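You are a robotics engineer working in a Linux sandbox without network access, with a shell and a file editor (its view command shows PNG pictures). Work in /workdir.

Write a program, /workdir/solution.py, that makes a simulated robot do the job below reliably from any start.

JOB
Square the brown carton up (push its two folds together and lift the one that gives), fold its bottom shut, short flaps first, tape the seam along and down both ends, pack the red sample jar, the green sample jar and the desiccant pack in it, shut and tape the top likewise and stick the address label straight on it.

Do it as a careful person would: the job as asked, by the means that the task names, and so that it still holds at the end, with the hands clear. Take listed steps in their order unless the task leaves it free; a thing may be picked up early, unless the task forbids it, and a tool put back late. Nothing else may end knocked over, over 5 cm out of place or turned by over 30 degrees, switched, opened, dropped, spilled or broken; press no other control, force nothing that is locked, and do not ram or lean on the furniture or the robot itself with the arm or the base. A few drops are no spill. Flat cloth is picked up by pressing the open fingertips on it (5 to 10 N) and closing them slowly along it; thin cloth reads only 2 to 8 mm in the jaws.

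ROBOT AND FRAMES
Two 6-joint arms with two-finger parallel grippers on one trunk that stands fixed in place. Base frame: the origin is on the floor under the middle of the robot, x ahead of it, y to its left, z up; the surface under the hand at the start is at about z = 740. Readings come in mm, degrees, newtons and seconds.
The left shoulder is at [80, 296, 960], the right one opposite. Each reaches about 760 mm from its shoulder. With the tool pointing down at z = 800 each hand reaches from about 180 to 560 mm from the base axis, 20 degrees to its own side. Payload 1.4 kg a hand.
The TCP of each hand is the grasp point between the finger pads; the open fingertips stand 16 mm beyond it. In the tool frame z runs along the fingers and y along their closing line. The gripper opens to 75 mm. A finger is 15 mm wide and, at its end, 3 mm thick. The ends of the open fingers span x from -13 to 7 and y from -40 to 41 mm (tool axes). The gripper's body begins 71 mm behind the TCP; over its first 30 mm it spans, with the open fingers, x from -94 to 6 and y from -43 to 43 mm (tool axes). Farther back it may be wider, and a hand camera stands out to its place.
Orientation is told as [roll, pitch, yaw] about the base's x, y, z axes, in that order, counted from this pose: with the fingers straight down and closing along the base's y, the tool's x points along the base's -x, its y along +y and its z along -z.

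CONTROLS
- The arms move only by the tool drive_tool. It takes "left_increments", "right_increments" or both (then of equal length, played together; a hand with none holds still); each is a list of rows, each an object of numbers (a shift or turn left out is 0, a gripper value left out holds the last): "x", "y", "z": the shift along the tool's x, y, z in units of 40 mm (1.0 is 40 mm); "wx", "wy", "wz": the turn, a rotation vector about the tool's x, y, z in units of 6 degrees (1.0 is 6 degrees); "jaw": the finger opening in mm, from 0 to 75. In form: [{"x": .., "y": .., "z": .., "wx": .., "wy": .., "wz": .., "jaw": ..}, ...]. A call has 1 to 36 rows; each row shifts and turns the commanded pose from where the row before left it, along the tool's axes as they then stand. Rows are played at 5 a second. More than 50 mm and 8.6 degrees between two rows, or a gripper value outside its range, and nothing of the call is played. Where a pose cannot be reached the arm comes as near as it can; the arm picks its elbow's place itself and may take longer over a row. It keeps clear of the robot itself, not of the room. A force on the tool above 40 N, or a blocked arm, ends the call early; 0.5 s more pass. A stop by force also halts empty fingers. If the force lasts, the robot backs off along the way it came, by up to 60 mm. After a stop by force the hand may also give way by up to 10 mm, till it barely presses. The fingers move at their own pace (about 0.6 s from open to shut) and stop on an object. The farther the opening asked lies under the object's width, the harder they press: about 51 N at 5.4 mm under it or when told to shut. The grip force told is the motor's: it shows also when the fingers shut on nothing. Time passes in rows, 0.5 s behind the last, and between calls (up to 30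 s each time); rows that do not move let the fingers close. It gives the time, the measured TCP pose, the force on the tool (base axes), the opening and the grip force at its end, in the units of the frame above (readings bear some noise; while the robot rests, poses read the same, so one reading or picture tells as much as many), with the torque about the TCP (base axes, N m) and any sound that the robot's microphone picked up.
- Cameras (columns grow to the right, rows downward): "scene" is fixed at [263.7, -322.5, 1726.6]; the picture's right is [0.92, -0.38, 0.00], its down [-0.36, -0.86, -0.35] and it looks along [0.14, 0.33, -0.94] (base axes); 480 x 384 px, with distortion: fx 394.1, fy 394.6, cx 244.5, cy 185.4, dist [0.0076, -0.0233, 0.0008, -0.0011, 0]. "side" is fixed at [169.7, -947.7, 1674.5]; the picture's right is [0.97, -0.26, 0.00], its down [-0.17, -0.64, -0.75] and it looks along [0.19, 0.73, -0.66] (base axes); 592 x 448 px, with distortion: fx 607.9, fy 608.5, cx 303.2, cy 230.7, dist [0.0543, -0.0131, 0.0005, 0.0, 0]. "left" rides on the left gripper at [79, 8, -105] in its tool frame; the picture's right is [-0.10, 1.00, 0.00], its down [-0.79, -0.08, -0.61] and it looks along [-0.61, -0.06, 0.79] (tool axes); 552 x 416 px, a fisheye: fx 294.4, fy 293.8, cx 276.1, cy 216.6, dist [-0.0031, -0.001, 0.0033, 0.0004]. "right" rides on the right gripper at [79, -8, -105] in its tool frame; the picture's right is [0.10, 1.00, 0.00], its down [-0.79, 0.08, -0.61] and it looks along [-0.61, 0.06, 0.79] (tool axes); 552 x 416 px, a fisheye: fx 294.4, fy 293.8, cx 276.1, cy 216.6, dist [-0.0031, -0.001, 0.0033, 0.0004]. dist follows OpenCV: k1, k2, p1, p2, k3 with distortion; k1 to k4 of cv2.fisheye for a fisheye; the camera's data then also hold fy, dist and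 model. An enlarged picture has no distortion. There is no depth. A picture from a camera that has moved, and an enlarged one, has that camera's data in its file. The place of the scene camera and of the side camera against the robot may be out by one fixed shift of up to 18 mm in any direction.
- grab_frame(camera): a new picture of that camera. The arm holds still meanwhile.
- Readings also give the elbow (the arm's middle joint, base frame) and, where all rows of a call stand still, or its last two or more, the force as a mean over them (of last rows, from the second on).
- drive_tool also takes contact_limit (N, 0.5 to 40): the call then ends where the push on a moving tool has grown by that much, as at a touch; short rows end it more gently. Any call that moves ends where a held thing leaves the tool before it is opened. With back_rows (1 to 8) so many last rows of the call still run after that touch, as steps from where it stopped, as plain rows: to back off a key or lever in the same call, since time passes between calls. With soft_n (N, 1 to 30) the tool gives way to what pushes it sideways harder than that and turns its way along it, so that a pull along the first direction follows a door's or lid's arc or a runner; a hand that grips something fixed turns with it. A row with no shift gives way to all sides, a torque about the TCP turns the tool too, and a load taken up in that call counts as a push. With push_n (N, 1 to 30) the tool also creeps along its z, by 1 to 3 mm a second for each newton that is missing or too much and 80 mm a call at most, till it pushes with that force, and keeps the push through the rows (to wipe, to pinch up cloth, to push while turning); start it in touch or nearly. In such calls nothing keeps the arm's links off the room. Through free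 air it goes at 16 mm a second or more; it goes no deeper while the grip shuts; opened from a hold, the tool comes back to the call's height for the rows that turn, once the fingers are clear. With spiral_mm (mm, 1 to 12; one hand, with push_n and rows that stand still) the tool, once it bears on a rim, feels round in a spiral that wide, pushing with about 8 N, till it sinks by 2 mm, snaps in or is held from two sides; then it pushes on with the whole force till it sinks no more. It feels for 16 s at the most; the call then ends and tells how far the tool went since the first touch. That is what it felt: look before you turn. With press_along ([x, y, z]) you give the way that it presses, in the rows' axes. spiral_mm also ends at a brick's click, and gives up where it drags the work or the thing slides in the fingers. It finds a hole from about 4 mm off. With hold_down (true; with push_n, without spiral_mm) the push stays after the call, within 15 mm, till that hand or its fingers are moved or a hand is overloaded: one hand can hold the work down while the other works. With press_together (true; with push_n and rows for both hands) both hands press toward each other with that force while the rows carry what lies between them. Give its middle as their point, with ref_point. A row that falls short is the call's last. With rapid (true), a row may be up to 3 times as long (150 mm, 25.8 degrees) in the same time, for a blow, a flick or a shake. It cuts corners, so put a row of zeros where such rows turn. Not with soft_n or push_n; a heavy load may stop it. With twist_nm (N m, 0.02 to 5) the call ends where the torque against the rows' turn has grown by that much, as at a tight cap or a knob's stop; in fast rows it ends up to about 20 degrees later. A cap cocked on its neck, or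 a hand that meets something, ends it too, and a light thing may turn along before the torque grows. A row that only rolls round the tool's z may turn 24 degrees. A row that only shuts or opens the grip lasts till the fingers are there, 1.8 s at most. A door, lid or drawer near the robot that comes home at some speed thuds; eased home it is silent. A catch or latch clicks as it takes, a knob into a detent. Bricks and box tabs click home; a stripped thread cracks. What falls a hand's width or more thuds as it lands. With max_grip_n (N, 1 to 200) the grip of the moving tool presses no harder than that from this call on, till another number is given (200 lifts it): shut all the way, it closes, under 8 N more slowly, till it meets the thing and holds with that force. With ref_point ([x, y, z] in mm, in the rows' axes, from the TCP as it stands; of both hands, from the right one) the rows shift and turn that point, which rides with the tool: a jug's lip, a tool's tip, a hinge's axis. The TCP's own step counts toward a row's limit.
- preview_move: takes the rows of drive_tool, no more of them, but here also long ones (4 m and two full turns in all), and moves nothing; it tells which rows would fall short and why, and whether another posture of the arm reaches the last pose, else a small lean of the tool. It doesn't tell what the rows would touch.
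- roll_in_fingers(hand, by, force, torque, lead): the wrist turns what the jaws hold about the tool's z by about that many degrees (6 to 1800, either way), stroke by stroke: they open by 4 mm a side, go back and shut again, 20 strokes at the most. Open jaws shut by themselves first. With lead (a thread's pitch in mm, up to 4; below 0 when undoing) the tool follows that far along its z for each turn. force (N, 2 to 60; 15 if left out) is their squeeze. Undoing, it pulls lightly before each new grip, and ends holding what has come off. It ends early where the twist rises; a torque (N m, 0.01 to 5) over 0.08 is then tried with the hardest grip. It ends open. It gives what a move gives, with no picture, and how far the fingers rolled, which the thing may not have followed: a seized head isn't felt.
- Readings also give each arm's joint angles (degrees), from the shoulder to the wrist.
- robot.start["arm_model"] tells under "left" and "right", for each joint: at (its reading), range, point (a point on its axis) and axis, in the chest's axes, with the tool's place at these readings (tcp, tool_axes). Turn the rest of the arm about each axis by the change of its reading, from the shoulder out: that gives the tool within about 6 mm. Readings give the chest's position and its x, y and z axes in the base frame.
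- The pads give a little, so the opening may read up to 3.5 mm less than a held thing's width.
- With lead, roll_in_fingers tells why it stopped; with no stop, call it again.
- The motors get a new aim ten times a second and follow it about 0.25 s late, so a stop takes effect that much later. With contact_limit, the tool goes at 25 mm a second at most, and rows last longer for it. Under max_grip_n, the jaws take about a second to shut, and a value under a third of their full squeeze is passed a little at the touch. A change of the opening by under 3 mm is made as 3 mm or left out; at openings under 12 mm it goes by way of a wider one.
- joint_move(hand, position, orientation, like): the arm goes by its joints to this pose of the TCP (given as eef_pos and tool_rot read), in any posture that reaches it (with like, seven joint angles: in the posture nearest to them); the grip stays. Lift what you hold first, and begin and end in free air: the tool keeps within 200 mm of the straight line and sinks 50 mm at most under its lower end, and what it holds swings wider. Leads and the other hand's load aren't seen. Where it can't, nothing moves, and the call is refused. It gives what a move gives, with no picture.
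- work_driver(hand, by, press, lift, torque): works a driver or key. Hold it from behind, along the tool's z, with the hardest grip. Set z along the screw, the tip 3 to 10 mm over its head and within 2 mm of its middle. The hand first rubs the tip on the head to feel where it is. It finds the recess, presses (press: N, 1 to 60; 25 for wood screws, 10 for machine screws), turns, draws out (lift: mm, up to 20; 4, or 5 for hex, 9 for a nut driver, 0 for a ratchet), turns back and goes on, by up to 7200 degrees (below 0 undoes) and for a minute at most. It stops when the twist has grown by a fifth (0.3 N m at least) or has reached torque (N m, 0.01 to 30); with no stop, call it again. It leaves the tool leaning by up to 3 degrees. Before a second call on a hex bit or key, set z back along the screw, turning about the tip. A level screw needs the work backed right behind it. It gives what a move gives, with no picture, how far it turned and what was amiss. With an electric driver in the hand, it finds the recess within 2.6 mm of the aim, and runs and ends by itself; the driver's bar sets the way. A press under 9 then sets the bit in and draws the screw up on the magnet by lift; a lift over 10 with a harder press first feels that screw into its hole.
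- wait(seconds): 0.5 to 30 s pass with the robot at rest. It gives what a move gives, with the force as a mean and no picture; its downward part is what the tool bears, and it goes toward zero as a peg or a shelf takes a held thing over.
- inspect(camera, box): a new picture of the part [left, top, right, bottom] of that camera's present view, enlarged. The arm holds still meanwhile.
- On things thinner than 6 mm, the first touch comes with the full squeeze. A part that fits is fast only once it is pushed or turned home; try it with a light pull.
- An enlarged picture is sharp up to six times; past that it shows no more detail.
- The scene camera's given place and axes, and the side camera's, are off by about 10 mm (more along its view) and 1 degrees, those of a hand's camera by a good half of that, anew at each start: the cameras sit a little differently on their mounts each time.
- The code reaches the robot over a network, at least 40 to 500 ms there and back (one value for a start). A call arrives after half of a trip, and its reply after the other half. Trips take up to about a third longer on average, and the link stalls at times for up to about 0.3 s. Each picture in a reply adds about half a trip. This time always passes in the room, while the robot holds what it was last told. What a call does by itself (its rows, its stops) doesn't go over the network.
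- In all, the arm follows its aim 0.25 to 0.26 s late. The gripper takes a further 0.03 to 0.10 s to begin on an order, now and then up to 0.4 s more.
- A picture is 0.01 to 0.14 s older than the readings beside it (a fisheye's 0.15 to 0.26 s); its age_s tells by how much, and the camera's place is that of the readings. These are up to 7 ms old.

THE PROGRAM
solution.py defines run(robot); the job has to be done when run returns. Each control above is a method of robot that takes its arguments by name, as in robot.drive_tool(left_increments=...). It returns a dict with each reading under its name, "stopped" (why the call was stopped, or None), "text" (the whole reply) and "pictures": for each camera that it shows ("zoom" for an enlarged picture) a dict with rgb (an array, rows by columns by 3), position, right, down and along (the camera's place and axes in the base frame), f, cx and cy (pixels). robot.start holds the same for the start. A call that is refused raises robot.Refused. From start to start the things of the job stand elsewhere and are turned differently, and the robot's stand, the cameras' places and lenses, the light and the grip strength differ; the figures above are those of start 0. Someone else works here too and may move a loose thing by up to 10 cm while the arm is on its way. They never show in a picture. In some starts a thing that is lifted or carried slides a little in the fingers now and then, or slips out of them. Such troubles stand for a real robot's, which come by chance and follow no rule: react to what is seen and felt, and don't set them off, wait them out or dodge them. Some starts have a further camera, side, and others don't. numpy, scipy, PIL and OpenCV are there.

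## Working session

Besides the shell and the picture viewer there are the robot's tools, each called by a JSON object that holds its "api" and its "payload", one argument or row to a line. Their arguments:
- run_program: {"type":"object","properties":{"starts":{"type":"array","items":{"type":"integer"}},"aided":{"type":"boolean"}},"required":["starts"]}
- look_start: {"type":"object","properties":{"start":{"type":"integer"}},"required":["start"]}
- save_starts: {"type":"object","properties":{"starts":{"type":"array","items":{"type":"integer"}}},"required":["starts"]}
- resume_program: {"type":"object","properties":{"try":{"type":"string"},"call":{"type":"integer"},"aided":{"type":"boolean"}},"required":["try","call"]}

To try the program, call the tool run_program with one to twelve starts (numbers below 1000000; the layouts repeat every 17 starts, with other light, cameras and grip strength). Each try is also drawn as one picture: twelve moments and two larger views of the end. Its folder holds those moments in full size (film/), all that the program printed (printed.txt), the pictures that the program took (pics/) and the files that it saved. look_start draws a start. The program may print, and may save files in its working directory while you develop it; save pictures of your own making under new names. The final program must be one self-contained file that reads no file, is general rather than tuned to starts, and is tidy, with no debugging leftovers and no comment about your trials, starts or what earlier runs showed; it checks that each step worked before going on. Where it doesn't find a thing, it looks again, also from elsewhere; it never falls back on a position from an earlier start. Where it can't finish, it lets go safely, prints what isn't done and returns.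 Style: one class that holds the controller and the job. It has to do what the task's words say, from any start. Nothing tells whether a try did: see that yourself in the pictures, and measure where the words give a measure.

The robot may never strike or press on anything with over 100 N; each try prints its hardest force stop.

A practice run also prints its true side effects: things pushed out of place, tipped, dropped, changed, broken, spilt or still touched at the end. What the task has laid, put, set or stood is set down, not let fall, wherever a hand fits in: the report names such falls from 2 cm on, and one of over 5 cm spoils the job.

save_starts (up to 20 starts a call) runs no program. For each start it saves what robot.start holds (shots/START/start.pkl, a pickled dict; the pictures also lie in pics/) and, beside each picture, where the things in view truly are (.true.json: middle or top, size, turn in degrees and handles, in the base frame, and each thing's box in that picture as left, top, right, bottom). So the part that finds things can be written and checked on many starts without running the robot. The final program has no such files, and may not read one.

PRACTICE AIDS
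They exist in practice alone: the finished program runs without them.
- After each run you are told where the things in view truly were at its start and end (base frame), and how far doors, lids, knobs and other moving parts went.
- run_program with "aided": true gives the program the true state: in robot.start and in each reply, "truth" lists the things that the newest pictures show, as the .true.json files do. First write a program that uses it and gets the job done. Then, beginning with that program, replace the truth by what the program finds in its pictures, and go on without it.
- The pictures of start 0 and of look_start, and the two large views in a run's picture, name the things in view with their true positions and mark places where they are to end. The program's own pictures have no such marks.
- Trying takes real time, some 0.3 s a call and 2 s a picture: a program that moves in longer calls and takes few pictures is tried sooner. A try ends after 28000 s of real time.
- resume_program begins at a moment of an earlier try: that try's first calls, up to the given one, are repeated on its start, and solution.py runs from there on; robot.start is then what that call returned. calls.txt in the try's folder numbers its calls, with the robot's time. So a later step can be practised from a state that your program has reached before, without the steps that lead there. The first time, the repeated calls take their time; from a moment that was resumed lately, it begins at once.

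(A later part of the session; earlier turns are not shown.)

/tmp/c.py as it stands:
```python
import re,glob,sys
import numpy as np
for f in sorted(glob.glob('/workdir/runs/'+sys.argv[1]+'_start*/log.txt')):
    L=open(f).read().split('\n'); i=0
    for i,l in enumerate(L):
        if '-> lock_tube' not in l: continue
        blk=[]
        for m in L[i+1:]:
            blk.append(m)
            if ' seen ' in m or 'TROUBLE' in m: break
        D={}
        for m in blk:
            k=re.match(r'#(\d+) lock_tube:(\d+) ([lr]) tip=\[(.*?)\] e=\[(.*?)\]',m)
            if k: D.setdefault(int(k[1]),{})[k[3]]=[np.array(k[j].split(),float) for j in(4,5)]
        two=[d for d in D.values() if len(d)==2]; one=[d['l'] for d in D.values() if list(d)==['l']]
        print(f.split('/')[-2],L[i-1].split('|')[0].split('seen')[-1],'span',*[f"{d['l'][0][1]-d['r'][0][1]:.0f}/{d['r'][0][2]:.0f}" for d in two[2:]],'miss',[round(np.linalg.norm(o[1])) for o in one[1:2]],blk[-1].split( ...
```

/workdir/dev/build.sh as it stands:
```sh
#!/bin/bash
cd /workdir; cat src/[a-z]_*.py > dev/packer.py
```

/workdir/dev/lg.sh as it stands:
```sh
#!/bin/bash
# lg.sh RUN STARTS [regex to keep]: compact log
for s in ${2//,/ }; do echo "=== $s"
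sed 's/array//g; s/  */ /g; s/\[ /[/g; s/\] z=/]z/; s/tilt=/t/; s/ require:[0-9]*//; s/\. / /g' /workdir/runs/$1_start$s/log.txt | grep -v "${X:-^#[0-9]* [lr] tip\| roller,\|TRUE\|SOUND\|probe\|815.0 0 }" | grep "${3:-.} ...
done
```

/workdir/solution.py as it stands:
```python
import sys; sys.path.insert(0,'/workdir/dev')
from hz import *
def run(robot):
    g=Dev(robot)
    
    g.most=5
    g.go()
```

```bash
cd /workdir; W=220 bash dev/lg.sh 099 51,52,53,54,55,59,60,61,63,64 'TROUBLE\|STOP\|SHORT\|CRASH\|halted\|Not done\|packed,'; python3 /tmp/c.py 099
```

```text
=== 51

#474 TROUBLE the label is not in the fingers stick_label:1790
The carton is packed, taped and labelled.
=== 52

#294 STOP stopped in row 22 (right hand): the held thing left the tool; the commanded pose is now the measured one
#294 TROUBLE stopped in row 22 (right hand): the held thing left the tool; the commanded pose is now the measured one pack:1729 carry:1643 set_down:1647 transit:515 play:365 drive:349
#307 TROUBLE no posture fits pack:1731 put_aside:1708 push_out:1687 choose:545
#319 TROUBLE no posture fits pack:1731 put_aside:1708 push_out:1687 choose:545
#330 TROUBLE no posture fits pack:1731 put_aside:1708 push_out:1687 choose:545
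#341 TROUBLE no posture fits pack:1731 put_aside:1708 push_out:1687 choose:545
#352 TROUBLE no posture fits pack:1731 put_aside:1708 push_out:1687 choose:545
halted
=== 53

#155 TROUBLE the left hand cannot reach [410 51 789.] lock_tube:1208 transit:505
#176 TROUBLE the left hand cannot reach [412 63 789.] lock_tube:1208 transit:505
#198 TROUBLE the left hand cannot reach [416 77 789.] lock_tube:1208 transit:505
#220 TROUBLE the left hand cannot reach [419 91 789.] lock_tube:1208 transit:505
#243 TROUBLE the left hand cannot reach [423 105 789.] lock_tube:1208 transit:505
#266 TROUBLE the left hand cannot reach [425 115 789.] lock_tube:1208 transit:505
halted
=== 54

The carton is packed, taped and labelled.
=== 55

#306 TROUBLE the carton has been moved pack:1724 bring:1287 approach:558 glance:850
The carton is packed, taped and labelled.
=== 59

#63 TROUBLE the pack has been moved open_flat:1220 make_room:1110 put_aside:1717 carry:1636 confirm:1612
The carton is packed, taped and labelled.
=== 60

#97 STOP stopped in row 12 (left hand): the force on the tool passed its limit at 40 N (the readings are from after the stop); the commanded pose is now the me
#97 TROUBLE stopped in row 12 (left hand): the force on the tool passed its limit at 40 N (the readings are from after the stop); the commanded pose is open_flat:1224 open_tube:1172 move:391 play:365 drive:349
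#905 TROUBLE the gun has slid in the fingers tape:1499 sight_gun:1421
The carton is packed, taped and labelled.
=== 61

The carton is packed, taped and labelled.
=== 63

Not done: squaring the carton up, taping the bottom, packing the goods, taping the top, sticking the label on, putting the tape gun back
=== 64

The carton is packed, taped and labelled.
099_start51  [ 448 -192   -3   39    6    5    1    6]  span 204/900 210/886 209/886 208/886 206/886 miss [10]  lbf=55 rw=86 [ 450.7 -128.7  -93.2] z=824 tilt=1
099_start52  [ 457 -179    0   37    7    2    0    6]  span 204/900 212/886 211/885 205/885 203/888 miss [11]  lbf=57 rw=86 [ 457.1 -110.3  -90.6] z=824 tilt=0
099_start53  [ 453 -199    0   37    5   -1    2    4]  span 207/902 207/886 207/888 miss [43]  lbf=26 rw=75 [ 465.5 -145.1  -99.7] z=823 tilt=1
099_start53  [ 466 -144  -10   75   -1   20   -1    1]  span 197/901 206/887 207/890 miss [49]  lbf=29 rw=78 [ 480.  -136.5 -105.7] z=824 tilt=1
099_start53  [ 479 -138  -15   79    0   22   -2    2]  span 193/901 200/886 199/889 miss [] #155 TROUBLE the left hand cannot reach [410.  51.
099_start53  [ 483 -124  -14   79    0   23   -3    2]  span 193/901 200/886 199/888 miss [] #176 TROUBLE the left hand cannot reach [412.  63.
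099_start53  [ 486 -111  -15   79    0   24   -3    5]  span 192/902 198/886 200/886 200/889 miss [] #198 TROUBLE the left hand cannot reach [416.  77.
099_start53  [486 -99 -15  78  -2  24  -3   1]  span 191/902 198/885 198/886 199/888 miss [] #220 TROUBLE the left hand cannot reach [419.  91.
099_start53  [489 -86 -15  77  -2  24  -3   1]  span 190/902 196/885 197/885 200/884 200/888 miss [] #243 TROUBLE the left hand cannot reach [423. 105.
099_start53  [491 -75 -16  77  -2  24  -3   1]  span 190/900 194/885 198/884 200/885 200/889 miss [] #266 TROUBLE the left hand cannot reach [425. 115.
099_start54  [ 440 -253    2   40    7    1    0    8]  span 205/900 209/884 209/884 207/884 206/885 miss [8]  lbf=55 rw=87 [ 440.9 -186.8  -87.3] z=824 tilt=0
099_start55  [ 447 -178   -1   35   -3    1    2    4]  span 200/900 209/884 209/884 207/883 206/885 miss [9]  lbf=56 rw=86 [ 450.5 -112.1  -91.5] z=824 tilt=1
099_start59  [ 452 -210   -2   26    2    2    4    2]  span 201/902 210/883 210/883 205/883 204/885 miss [11]  lbf=56 rw=86 [ 457.9 -137.3  -91.4] z=824 tilt=0
099_start60  [ 442 -208    0   34    2    0    2    2]  span 201/900 208/886 208/886 207/888 miss [9]  lbf=56 rw=86 [ 442.8 -142.6  -89.4] z=824 tilt=0
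099_start61  [ 433 -196    0   36    5    1   -1    5]  span 202/901 211/888 210/888 206/888 204/889 miss [9]  lbf=55 rw=86 [ 433.8 -127.5  -89.6] z=824 tilt=0
099_start64  [ 450 -230    1   36    7    1    2    6]  span 198/899 205/885 206/885 miss [8]  lbf=54 rw=87 [ 451.5 -166.8  -89.6] z=824 tilt=0
```

```bash
cd /workdir; wc -l src/*.py; ls dev; cat dev/lg.sh; cat dev/stub.sh
```

```text
   277 src/a_head.py
   289 src/b_arm.py
   444 src/c_see.py
   233 src/d_erect.py
   343 src/e_close.py
   147 src/f_fill.py
    78 src/g_label.py
    92 src/h_job.py
     5 src/z_tail.py
  1908 total
__pycache__
build.sh
col.py
dry.py
dryall.sh
ed.py
fake.py
full.py
go.sh
guns.pkl
hz.py
job.py
kin.py
lab.py
layouts.pkl
lg.sh
look.py
mont.py
ov.py
packer.py
pairs.pkl
plan.py
remeasure.py
rig.py
see.py
show.sh
shw.py
src_088
stub.sh
vis.py
#!/bin/bash
# lg.sh RUN STARTS [regex to keep]: compact log
for s in ${2//,/ }; do echo "=== $s"
sed 's/array//g; s/  */ /g; s/\[ /[/g; s/\] z=/]z/; s/tilt=/t/; s/ require:[0-9]*//; s/\. / /g' /workdir/runs/$1_start$s/log.txt | grep -v "${X:-^#[0-9]* [lr] tip\| roller,\|TRUE\|SOUND\|probe\|815.0 0 }" | grep "${3:-.}" | cut -c1-${W:-170} | awk '/ -> /{printf " >%s", $NF; next}{printf "\n%s", $0}END{print ""}'
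done
#!/bin/bash
# stub.sh RUN MARK ['python statements before go']
cat > /workdir/solution.py <<X
import sys; sys.path.insert(0,'/workdir/dev')
from hz import *
def run(robot):
    g=Dev(robot)
    $( [ "$1" != - ] && echo "g.resume('$1','$2')" )
    $3
    g.go()
X
cd /workdir; bash dev/build.sh
```

```bash
cd /workdir; cat src/d_erect.py src/h_job.py
```

```text
    # ---- erecting the carton

    @staticmethod
    def folds(wall, angle, force, lift=0, out=0, floor=(4, 0)):
        """Both hands on the flat carton's folds, the right one swung up about the lower wall's edge."""
        c, s = cs(angle)
        lean = ry(-25) @ rx(-35) if angle < 40 else ry(-30) @ rx(-52)
        point = (-20, -115 - (163 - min(angle, 5)) * c - 7 * s - out, floor[1] + lift + 138 * s)
        return {LEFT: local(wall, (-20, 118 + out, floor[0] + lift * (out > 0)), lean @ DOWN,
                            (0, -force, -(3 + force / 6) * (force > 0))),
                RIGHT: local(wall, point, ry(-lift / 4 * (out > 0)) @ rx(max(angle - 10, 0) / 3) @ DOWN, (0, force, 0))}

    def squaring(self, wall, angle, force=0, weight=0, out=0, lift=0):
        """The left hand as a stop, and the right one's open fingers astride the tube's upper edge:
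        one pushes the wall up, and the other comes down on the roof only to put a weight on it."""
        c, s = cs(angle)
        point = (-20, -115 - max(136 * c, 160 * c - 12) - CARD * s - out, 160 * s - (36 if weight else 21) + lift)
        return {LEFT: self.folds(wall, 0, force, lift, out / 2)[LEFT],
                RIGHT: local(wall, point, ry(-lift / 4) @ rx(36 if weight else 25) @ DOWN, (0, force, -weight), OUTER, (-.061 * weight, 0, 0))}

    @staticmethod
    def locking(wall, angle, force=0, off=4):
        """The left hand on the lying tube's left flap."""
        c, s = cs(angle)
        return local(wall, (-47 - 68 * c - off * s, 115 - 68 * s + off * c, 42),
                     aim(angle * 2 / 3 - 80, 60, 65 + angle * 2 / 9), (force * s, -force * c, 0))

    def standing(self, tube):
        """The place at which a lying tube is stood on end."""
        return self.stations[90] + (-15, 0, max(0, -tube[2] / 2))

    def raising(self, tube, heading, share, up=18, back=0):
        """The left hand on the lying tube's upper flap, some share of the way to standing it on end."""
        (c, s), tilt = cs(tube[3]), ry(90 * share)
        point = tilt @ (-112, 96 - 80 * c, 80 * s + CARD / 2) + EZ * (vec(84, 131) @ cs(90 * share) + up)
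        place = tube[:3] + (self.standing(tube) - (0, 0, 90) - tube[:3]) * share
        return local(place, point, tilt @ aim(heading, min(87, 74 + 50 * share - back / 8 * (share == 0)), 90), at=(0, 0, back))

    def plan_opening(self, flat):
        wall = moved(flat, 0, 80)
        start, hold = self.folds(wall, 0, 0, out=18), self.squaring(wall, 89, 3, 23)
        return both(start, self.folds(wall, 0, 25, 18), self.folds(wall, 100, 4), self.folds(wall, 35, 0, 20, 25),
                    self.squaring(wall, 36, out=34),
                    *(hold | {LEFT: self.locking(wall, *stage)} for stage in ((0, 0, 25), (30, 4), (105, 5.5))))

    @staticmethod
    def ground(start, end, half=(127, 193)):
        """Points on the ground that the carton covers between two places."""
        grid = np.array(list(product(*(np.linspace(-size, size, 2 + size // 10) for size in half), [15])))
        return np.concatenate([spot(place, grid) for place in np.linspace(start, end, 6)])

    def leeway(self, start, end, names=('feeder', 'placard')):
        return distance(self.ground(start, end), joined(self.things[name] for name in names)).min() - 4

    def choose_stations(self):
        """The places at which the standing carton is worked: with its seam across, for taping, and half turned over."""
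        for heading, depth, first, reach, gap in ((90, 105, -160, (60, 230), 55), (TAPING, 112, -130, (0, 0), 160)):
            places = [vec(max(455, self.near_edge + depth), first - y, heading) for y in range(0, 71, 10)]
            self.stations[heading] = max(places, key=lambda place: min(gap, distance(
                vec(*place[:2] + reach, TABLE)[None], self.things['feeder'])[0]))
        self.stations[ROLLING] = vec(540, self.stations[TAPING][1] - 20, ROLLING)

    def footprint(self):
        """The carton's place; while it lies, the one that it has when pressed flat."""
        return moved(self.carton, 0, 80 * (cs(self.carton[3])[0] - 1) * (self.stance == LYING))

    def misplaced(self):
        """Whether the half open tube lies where the hands cannot square it."""
        return abs(self.carton[2]) > 20 or self.room(self.plan_opening(self.footprint()), ('carton', 'gun', *GOODS), 0) < -1

    def choose_flat(self):
        """The place at which the flat carton is opened."""
        now = self.footprint()
        places = [vec(*place) for place in product((445, 460, 430), range(-290, -100, 15), (0, -10, 10))]
        places.sort(key=lambda place: norm((place - now) * (.3, .3, 1)) + norm((place - (445, -200, 0)) * (1, .5, 3)))

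        def room(place, without=('gun', *GOODS)):
            return min(self.room(self.plan_opening(place), ('carton', *without), 0), self.leeway(place, place))

        if (abs(now - (445, -200, 0)) < (35, 105, 14)).all() and room(now) > 4:
            return now
        return next((place for without in ((), GOODS, ('gun', *GOODS)) for place in places if room(place, without) > 7),
                    max(places[:40], key=room))

    def make_room(self, paths=(), ways=()):
        """Put aside the gun and the goods that lie where the carton or the hands have to go, or behind the carton.
        The ways are the places through which the flat carton will pass.  Returns points in that zone."""
        zone = np.concatenate([
            *(self.ground(place, place + (0, 0, 150), (120, 85)) for place in self.stations.values()),
            self.ground(*[self.stations[TAPING] + (155, 0, -TAPING)] * 2, (70, 110)), *map(self.ground, ways, ways[1:]),
            *(self.body(hand, waypoint, opening=20)[0] for hand in paths for waypoint in paths[hand])])
        zone = zone[zone[:, 2] < TABLE + 80]
        for name in ('gun', *GOODS):
            if name in self.things and distance(zone, self.things[name]).min() < 8:
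                self.look_for(name)
                if name == 'gun':
                    self.ready_gun(zone, [])
                elif not self.inside(self.place[name]):
                    self.put_aside(name, zone)
                self.park()
        return zone

    def plan_slide(self, goal):
        """Places through which the flat carton gets to a goal, past the fixed things and if it can be past all."""
        now = self.footprint()
        vias = product((goal[0], now[0]), (goal[1], now[1], -250, -290), (goal[2], now[2], (goal[2] + now[2]) / 2))
        places = [now, goal, *(via for via in map(np.array, vias) if min(norm(via - now), norm(via - goal)) > 20)]
        costs = cdist(places, places) + 80
        for names in (('feeder', 'placard'), ['gun'], *([name] for name in GOODS)):
            least = min(8, self.leeway(now, now, names) - 1, self.leeway(goal, goal, names) - 1)
            for i, j in combinations(range(len(places)), 2):
                short = max(0, least - self.leeway(places[i], places[j], names))
                costs[[i, j], [j, i]] += (200 + 100 * short * (len(names) > 1)) * (short > 0)
        before, order = dijkstra(costs, indices=1, return_predecessors=True)[1], [0]
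        while order[-1] != 1:
            order.append(before[order[-1]])
        return [places[k] for k in order]

    def drag(self, goal):
        """Slide the carton some way toward a place: flat, under two fingertips; standing, between them."""
        now, flat = self.footprint(), self.stance == LYING
        clear = 40 + 160 * cs(self.carton[3])[1] * flat
        end = now + (goal - now) / max(1, abs(goal[2] - now[2]) / 45)
        middle = (now[2] + end[2]) / 2
        square = 0 if flat else middle if self.stance == ON_END else wrap(middle + 5, 90) - 5

        def tip(hand, posture, share, gap=0, force=0, pull=0):
            side = rz(square - middle) @ EY * SIDE[hand]
            point, out = (105 * side + 9 * EZ, EZ) if flat else (side * (118.4, 83.4, 0) + (HINGE[self.stance] - 22) * EZ, side)
            first, second = (now + (end - now) * f for f in (share, share + .01))
            here, there = spot(first, point + gap * out), spot(second, point + gap * out)
            return way(here, aim(*posture), pull * (there - here) / (norm(there - here) + .05) - force * rz(first[2]) @ out)

        postures = {hand: self.choose(
            [(heading, pitch) for pitch in (10, 25, 40, 55) for heading in (0, -25, -50, 25)] if flat else
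            [(square - SIDE[hand] * turn, pitch) for pitches in ((55, 65, 78), (42, 30))
             for turn in (90, 70, 110, 55, 125, 45, 35) for pitch in pitches],
            lambda posture: {hand: [tip(hand, posture, f, gap, 6) for f in (0, 1) for gap in (0, clear)]}, opening=0) for hand in HANDS}

        def tips(*arguments):
            return {hand: tip(hand, postures[hand], *arguments) for hand in HANDS}

        self.approach(tips(0, clear), 0)
        self.move(both(tips(0, 1), tips(0, 0, 6), *(tips(f, 0, 6, .6 + 3 * flat) for f in np.linspace(0, 1, 6))), step=10, hold=2)
        self.expect(end, 2 if flat else None)
        self.move(both(tips(1), tips(1, clear)))

    def open_tube(self):
        """Push the two folds together and lift the right one."""
        wall = moved(self.carton, 0, 80)
        self.approach(self.folds(wall, 0, 0, 40, 18), 0)
        self.move(self.folds(wall, 0, 0, out=18, floor=(-3, -6)), step=6, hold=1)
        floor = [self.point(hand)[2] - TABLE for hand in HANDS]

        def push(angle, force, lift=0, out=0):
            return self.folds(wall, angle, force, lift, out, floor)

        def span():
            return norm(self.point(LEFT) - self.point(RIGHT))

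        self.move(both(push(0, 1, 4), push(0, 6, 5)), step=2.5)
        self.move(push(0, 12, 5), step=5, hold=1)
        flat = span()
        require(380 < flat < 410, 'the folds are not between the fingers')
        self.move(both(push(0, 14, 20), push(0, self.strength, 20)), step=5, hold=2)
        self.move(both(push(10, self.strength - 3, 4), push(15, 15, 2), push(30, 9)), step=10, hold=1)
        if span() > flat - 5:
            self.strength = min(self.strength + 2, 29)
            return self.move(both(push(0, 8, 4), push(0, 0, 4), push(0, 0, 40, 18)), step=10)
        self.rival = self.stance, self.carton.copy()
        self.expect(moved(wall, 0, -60), 42)
        self.move(both(push(50, 6), push(70, 5), push(85, 4), push(100, 4)), step=10, hold=1)
        self.move(both(push(80, 0), push(60, 0), push(40, 0, 0, 10), push(35, 0, 20, 25), push(35, 0, 70, 35)), step=12)

    def lock_tube(self):
        """Press the tube square and fold in a short bottom flap, which keeps it so."""
        shear, aimed = self.carton[3], 88
        wall = moved(self.carton, 0, 80 * cs(shear)[0])
        self.approach(self.squaring(wall, shear, out=38, lift=50), {LEFT: 0, RIGHT: 75})
        self.move(self.squaring(wall, shear, out=32), hold=1)
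        self.move(both(self.squaring(wall, shear, out=15), self.squaring(wall, shear, 3)), step=4)
        self.move(both(*(self.squaring(wall, angle, 3.2 / cs(angle)[1]) for angle in np.linspace(shear, aimed, 8))), step=8)
        for _ in range(4):
            self.move(self.squaring(wall, aimed, 3, 3), step=6, turn=3, hold=1)
            fold, edge = (np.r_[self.point(hand, at) - spot(wall, (0, 0, 0))] @ rz(wall[2])
                          for hand, at in ((LEFT, TIP), (RIGHT, OUTER)))
            short = (fold[1] - edge[1] - 236.5) / 2.4
            if not 1 < abs(short) < 10:
                break
            aimed += np.clip(short, -5, 5)
        require(abs(short) < 2.5, 'the tube does not get square')
        self.move(self.squaring(wall, aimed, 3, 23), step=6, turn=3, hold=1)
        wall, aimed = moved(wall, 0, fold[1] - 121), aimed - (fold[1] - 121) / 2.4
        self.rival = self.stance, self.carton.copy()
        self.expect(wall, 90)
        self.move({LEFT: [self.folds(wall, 0, 0, lift, out)[LEFT] for lift, out in ((12, 15), (70, 40))]})
        self.transit(LEFT, self.locking(wall, 0, off=25))
        self.move({LEFT: [self.locking(wall, angle, min(5, 2 + angle / 5)) for angle in range(0, 106, 5)]}, step=8, hold=2)
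        self.expect(moved(wall, 0, -10), 85, (0, 55 if self.miss(LEFT) < 25 else 20, 0, 0))
        self.move({LEFT: [self.locking(wall, 80), self.locking(wall, 45), self.locking(wall, 0, off=25)]}, step=20)
        self.move({RIGHT: [self.squaring(wall, aimed, weight=.1)[RIGHT], self.squaring(wall, 84)[RIGHT],
                           self.squaring(wall, 80, out=25, lift=60)[RIGHT]]}, step=12)

    def open_flat(self):
        """Open the flat carton, or first slide it to where that can be done."""
        flat = self.choose_flat()
        if norm(flat - self.footprint()) > 0:
            places = self.plan_slide(flat)
            self.make_room(self.plan_opening(flat), places)
            self.drag(places[1])
        else:
            self.make_room(self.plan_opening(flat), [flat, flat])
            self.open_tube()

    def stand_up(self):
        """Take the tube by its upper flap and stand it on end, bottom up."""
        tube = self.carton.copy()

        def path(heading):
            at = partial(self.raising, tube, heading)
            return [self.raising(tube, heading + 8, 0, -10, 60), at(0, 3), *map(at, np.linspace(.05, 1, 11)), at(1, -3), at(1, 0, 60)]

        path = path(self.choose((-65, -72, -68, -58, -80), lambda heading: {LEFT: path(heading)}))
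        self.approach({LEFT: path[0]}, 50)
        self.move({LEFT: path[1]})
        self.pinch_card(LEFT)
        self.rival, self.stance = (LYING, tube), INVERTED
        self.expect(self.standing(tube), 180 - tube[3], tube[[6, 5, 4, 7]])
        self.move({LEFT: path[2:-2]}, turn=5)
        self.move({LEFT: path[-2]}, step=6)
        self.grip(LEFT, 45)
        self.move({LEFT: path[-1]})

    # ---- the job

    def next_step(self):
        """The step that the state of the job calls for, or None when all is done."""
        if self.carton is None:
            return self.calibrate
        if 'anything' in self.things:
            return self.survey
        shear, long, short = self.carton[3], self.carton[[4, 6]], self.carton[[5, 7]]
        if self.stance == LYING:
            if abs(shear - 90) < 8 and short[0] > 35:
                return self.stand_up
            return self.open_flat if shear < 10 or shear < 62 and self.misplaced() else self.lock_tube
        if self.taped and self.stance != UPRIGHT:
            return self.roll_quarter
        if self.stance == UPRIGHT and len(self.packed) < len(GOODS):
            return self.pack
        if self.stance not in self.taped:
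            if self.stroked and self.shut():
                return self.inspect_tape
            if long.min() < 22:
                return self.fold_near if long.max() > 22 else self.fold_far if short.min() > 62 else self.fold_short
            return self.tape if long.min() > 42 and self.tries[self.stance, 'press_long'] else self.press_long
        if self.labelled != 'stuck':
            return self.press_label if self.labelled else self.stick_label
        return self.return_gun if self.gun_astray() else None

    def withdraw(self, hand):
        """Draw a hand back the way that leaves it the most room, and then up."""
        position, axes = self.target[hand][:2]
        ways = [-axes[:, 2], EZ, EZ - axes[:, 2], EZ / 2 - EX, EZ / 2 + EY * SIDE[hand]]
        paths = [[(position + direction / norm(direction) * length + up * EZ, axes, np.zeros(6))
                  for length, up in ((35, 0), (70, 0), (70, rise))] for rise in (90, 30) for direction in ways]
        path = self.best(paths, lambda path: {hand: path}, good=4, least=-30, without=())
        if path and min(self.solve(hand, waypoint)[1] for waypoint in path) > 1:
            self.move({hand: path}, step=10)

    def recover(self, keep=('label',)):
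        """Stop pushing, let go of the carton, put back what is held and take the hands aside."""
        count = 3 + int(max(self.rows_between(hand, self.command[hand], self.joints(hand), 10, 3) for hand in HANDS))
        self.play({hand: list(np.linspace(self.command[hand], self.joints(hand), count)[1:]) for hand in HANDS})
        self.resync_targets()
        holder, name, put_back = self.held or (None, None, None)
        if name in ('gun', *GOODS) and self.width(holder) < 12:
            at = self.point(holder, np.zeros(3))
            self.note(name, self.place[name] if name == 'gun' else vec(*at[:2], self.place[name][2]))
            self.release(holder, 60)
        for hand in (RIGHT, LEFT):
            if norm(self.command[hand] - PARKED[hand]) > 8:
                if hand != holder and self.jaw[hand] == 0 and self.width(hand) > 1.5:
                    self.grip(hand, 40)
                with suppress(RuntimeError):
                    self.withdraw(hand)
        if self.held and name not in keep:
            self.park(OTHER[holder])
            put_back()
        self.park()
        for hand in HANDS:
            self.anchor(hand)

    def work(self):
        """Take step after step, and after each look at what it has made of the carton."""
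        troubles, troubled = 0, False
        while troubles < 15:
            try:
                if troubled:
                    self.recover()
                if self.carton is not None and 'anything' not in self.things:
                    self.locate()
                step, self.slack, troubled = self.next_step(), 17 if troubled else 27, False
                if step is None:
                    return print('The carton is packed, taped and labelled.')
                self.tries[self.stance, step.__name__] += 1
                if self.tries[self.stance, step.__name__] > 14:
                    break
                step()
            except (RuntimeError, self.robot.Refused) as trouble:
                print('Trouble:', trouble)
                troubles, troubled = troubles + 1, True
        self.give_up()

    def give_up(self):
        """Let go where things stand, and tell what is not done."""
        for _ in range(3):
            with suppress(RuntimeError, self.robot.Refused):
                self.recover(keep=())
                break
        done = {'squaring the carton up': self.stance != LYING, 'taping the bottom': INVERTED in self.taped,
                'packing the goods': len(self.packed) == len(GOODS), 'taping the top': UPRIGHT in self.taped,
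                'sticking the label on': self.labelled == 'stuck', 'putting the tape gun back': not self.gun_astray()}
        print('Not done:', ', '.join(part for part in done if not done[part]))
```

```bash
cd /workdir; W=200 bash dev/lg.sh 099 63 | head -70; echo; W=200 bash dev/lg.sh 099 53 | head -40
```

```text
=== 63
 >calibrate
gauge [-2.6 0.9 0.6] >survey
#45 seen [540 -164 84 2 0 3 1 0] |  >open_flat
#95 seen [431 -201 82 2 -1 3 1 0] |  >open_flat
#106 seen [434 -208 35 1 -1 2 1 0] |  >open_flat
#130 seen [437 -251 13 1 -1 3 0 0] |  >open_flat
#141 seen [431 -204 -2 1 0 3 0 0] |  >open_flat
#152 seen [431 -203 -1 1 0 4 0 0] |  >open_flat
#163 seen [431 -203 -1 1 0 4 0 0] |  >open_flat
#174 seen [431 -203 -1 1 0 4 0 0] |  >open_flat
#185 seen [431 -203 -1 1 0 4 0 0] |  >open_flat
#196 seen [430 -203 -1 1 0 4 0 0] |  >open_flat
#207 seen [430 -202 -1 1 0 4 0 0] |  >open_flat
#218 seen [430 -202 -1 1 0 4 0 0] |  >open_flat
#229 seen [430 -202 -1 1 0 4 0 0] |  >open_flat
#240 seen [430 -202 -1 1 0 4 0 0] |  >open_flat
#251 seen [430 -201 -1 1 0 4 1 0] |  >open_flat
Not done: squaring the carton up, taping the bottom, packing the goods, taping the top, sticking the label on, putting the tape gun back
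== end call 256 t=568.8

=== 53
 >calibrate
gauge [8.2 3.2 0.3] >survey
#45 seen [532 -285 17 1 -1 0 1 0] |  >open_flat
#80 seen [482 -248 -4 1 1 1 0 0] |  >open_flat
#91 seen [454 -218 -1 1 1 -1 0 0] |  >open_flat
#107 seen [453 -199 0 37 5 -1 2 4] | [452.8 -199.1 -90.7]z790 t0? >lock_tube
#112 lock_tube:1191 l tip=[437.5 -2 750.2] e=[3 -1.3 6.1] er=[-0.5 -0.2 -0.2] F=[0.3 0 2.4] w=0.0
#112 lock_tube:1191 r tip=[431.5 -367.4 834.3] e=[-0.3 -1.9 3.4] er=[0.3 -0.7 -0.2] F=[-3.7 1.2 -0.7] w=75.0
#113 lock_tube:1192 l tip=[426.5 -17.1 740.7] e=[-7.4 -0.4 -3.1] er=[0.1 1 -1 ] F=[-2.8 2.9 2.9] w=0.0
#113 lock_tube:1192 r tip=[428.1 -324.6 828.7] e=[-3.4 8.4 -2.5] er=[2.5 1.5 -0.1] F=[-3.1 -1.3 -0.1] w=75.0
#114 lock_tube:1193 l tip=[424.8 -19.1 740.2] e=[-9 -2.4 -3.6] er=[0.1 1.4 -0.9] F=[-1.7 3.6 2.7] w=0.0
#114 lock_tube:1193 r tip=[433 -225.8 902 ] e=[0.3 -2.6 7 ] er=[2 0.1 -0.2] F=[5.4 -6.1 3.1] w=75.0
#115 lock_tube:1195 l tip=[424.8 -19.1 740.2] e=[-9.1 -2.5 -3.5] er=[0.1 1.4 -0.9] F=[-1.3 3.4 3.4] w=0.0
#115 lock_tube:1195 r tip=[433.7 -226.1 886.2] e=[1.1 1.5 0.4] er=[-1 -0.1 0.6] F=[0.3 -0.1 2 ] w=75.0
#116 lock_tube:1203 l tip=[424.8 -19.1 740.2] e=[-9.1 -2.5 -3.5] er=[0.1 1.4 -0.9] F=[-2 2.8 1.9] w=0.0
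#116 lock_tube:1203 r tip=[433.4 -226.1 888.5] e=[0.8 1.3 2.6] er=[-0.4 -0 0.6] F=[0.5 -1.6 23.2] w=75.0
#117 lock_tube:1207 l tip=[434.5 18.2 809.4] e=[-0.1 0.2 -4.5] er=[0.4 0.2 0.4] F=[2.6 -2 -2.8] w=0.0
#119 lock_tube:1209 l tip=[414.8 -49.4 767.5] e=[-5.9 40.2 -13.6] er=[9.4 0.9 3.7] F=[-7.1 4.8 -0.5] w=0.0
#120 lock_tube:1211 l tip=[342.7 -0.4 779.5] e=[3.2 -1 -2.5] er=[0.1 -0.1 0.4] F=[0.1 -1.8 -4 ] w=0.0
#121 lock_tube:1212 r tip=[430.5 -273.9 948.5] e=[2.4 -0.7 -3.3] er=[-0.3 0.7 -0.2] F=[3.6 0.1 1 ] w=75.0
#126 seen [466 -144 -10 75 -1 20 -1 1] | lbf=26 rw=75 [465.5 -145.1 -99.7]z823 t1 >lock_tube
#131 lock_tube:1191 l tip=[473.5 10.4 749.4] e=[1.3 -0.7 5.3] er=[-0.4 -0.5 -0.4] F=[0 0.3 2 ] w=0.0
#131 lock_tube:1191 r tip=[424.2 -270.2 893 ] e=[0.3 -0.4 3.4] er=[0.1 -0.5 -0.1] F=[-3.2 0.6 0 ] w=75.0
#132 lock_tube:1192 l tip=[459.6 -5.2 739.8] e=[-9.5 -0.6 -4 ] er=[0 1.3 -0.8] F=[-4.2 3.4 3.1] w=0.0
#132 lock_tube:1192 r tip=[430.6 -233.1 894.9] e=[1.3 4.7 5.2] er=[1.9 -0.4 0 ] F=[-1.8 -1.3 0.1] w=75.0
#133 lock_tube:1193 l tip=[460.1 -5.1 740 ] e=[-9 -0.5 -3.8] er=[0.1 1.3 -0.7] F=[-2.7 4.6 2.2] w=0.0
#133 lock_tube:1193 r tip=[434.6 -201.9 900.6] e=[0.3 6.2 5.6] er=[2.3 -0.3 0.5] F=[-6.2 -1.4 0.3] w=75.0
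#134 lock_tube:1195 l tip=[460.3 -5.2 740 ] e=[-8.8 -0.6 -3.8] er=[0.2 1.5 -0.8] F=[-3.1 4.4 4 ] w=0.0
#134 lock_tube:1195 r tip=[435.2 -211 887.3] e=[1.5 1.5 1.4] er=[-0.8 0.1 0.2] F=[-2.3 0.1 2.5] w=75.0
#135 lock_tube:1203 l tip=[460.5 -5 739.9] e=[-8.6 -0.5 -3.9] er=[0.3 1.5 -0.6] F=[-3.3 3.1 2.5] w=0.0
#135 lock_tube:1203 r tip=[434.1 -211.6 889.9] e=[0.5 0.7 4 ] er=[-0.2 -0.1 0.2] F=[-2.5 -1.6 23.2] w=75.0
#136 lock_tube:1207 l tip=[472.1 29.6 804.1] e=[-3.2 -0.2 -9.7] er=[0.4 0.8 0.4] F=[-0.4 -1.1 -2.3] w=0.0
#138 lock_tube:1209 l tip=[448.8 -25.3 776.1] e=[4.2 48.2 -5.3] er=[7.3 -0.7 7.2] F=[-8.9 10.8 3.4] w=0.0
#139 lock_tube:1211 l tip=[376.2 30.2 774.4] e=[-2.6 2 -7.4] er=[0.7 0.5 0.6] F=[-0.7 0 -2.4] w=0.0
#140 lock_tube:1212 r tip=[424.9 -254.1 950.6] e=[3 2.2 -1.2] er=[0.3 0.6 -0.2] F=[2.9 0.1 0.5] w=75.0
#145 seen [479 -138 -15 79 0 22 -2 2] | lbf=29 rw=78 [480 -136.5 -105.7]z824 t1 >lock_tube
#150 lock_tube:1191 l tip=[500.1 12.3 751.4] e=[2.5 0.4 7.2] er=[-0.4 -0.8 -0.5] F=[0.7 -0.6 1.4] w=0.0
#150 lock_tube:1191 r tip=[427.2 -257.9 893.9] e=[0.6 -2.2 2.1] er=[-0.6 -0.1 -0.3] F=[-1.6 0.3 0.4] w=75.0
#151 lock_tube:1192 l tip=[484.9 -4 739.7] e=[-8.2 -0.5 -4.1] er=[0.2 1.4 -0.9] F=[0.9 2.1 3.2] w=0.0
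```

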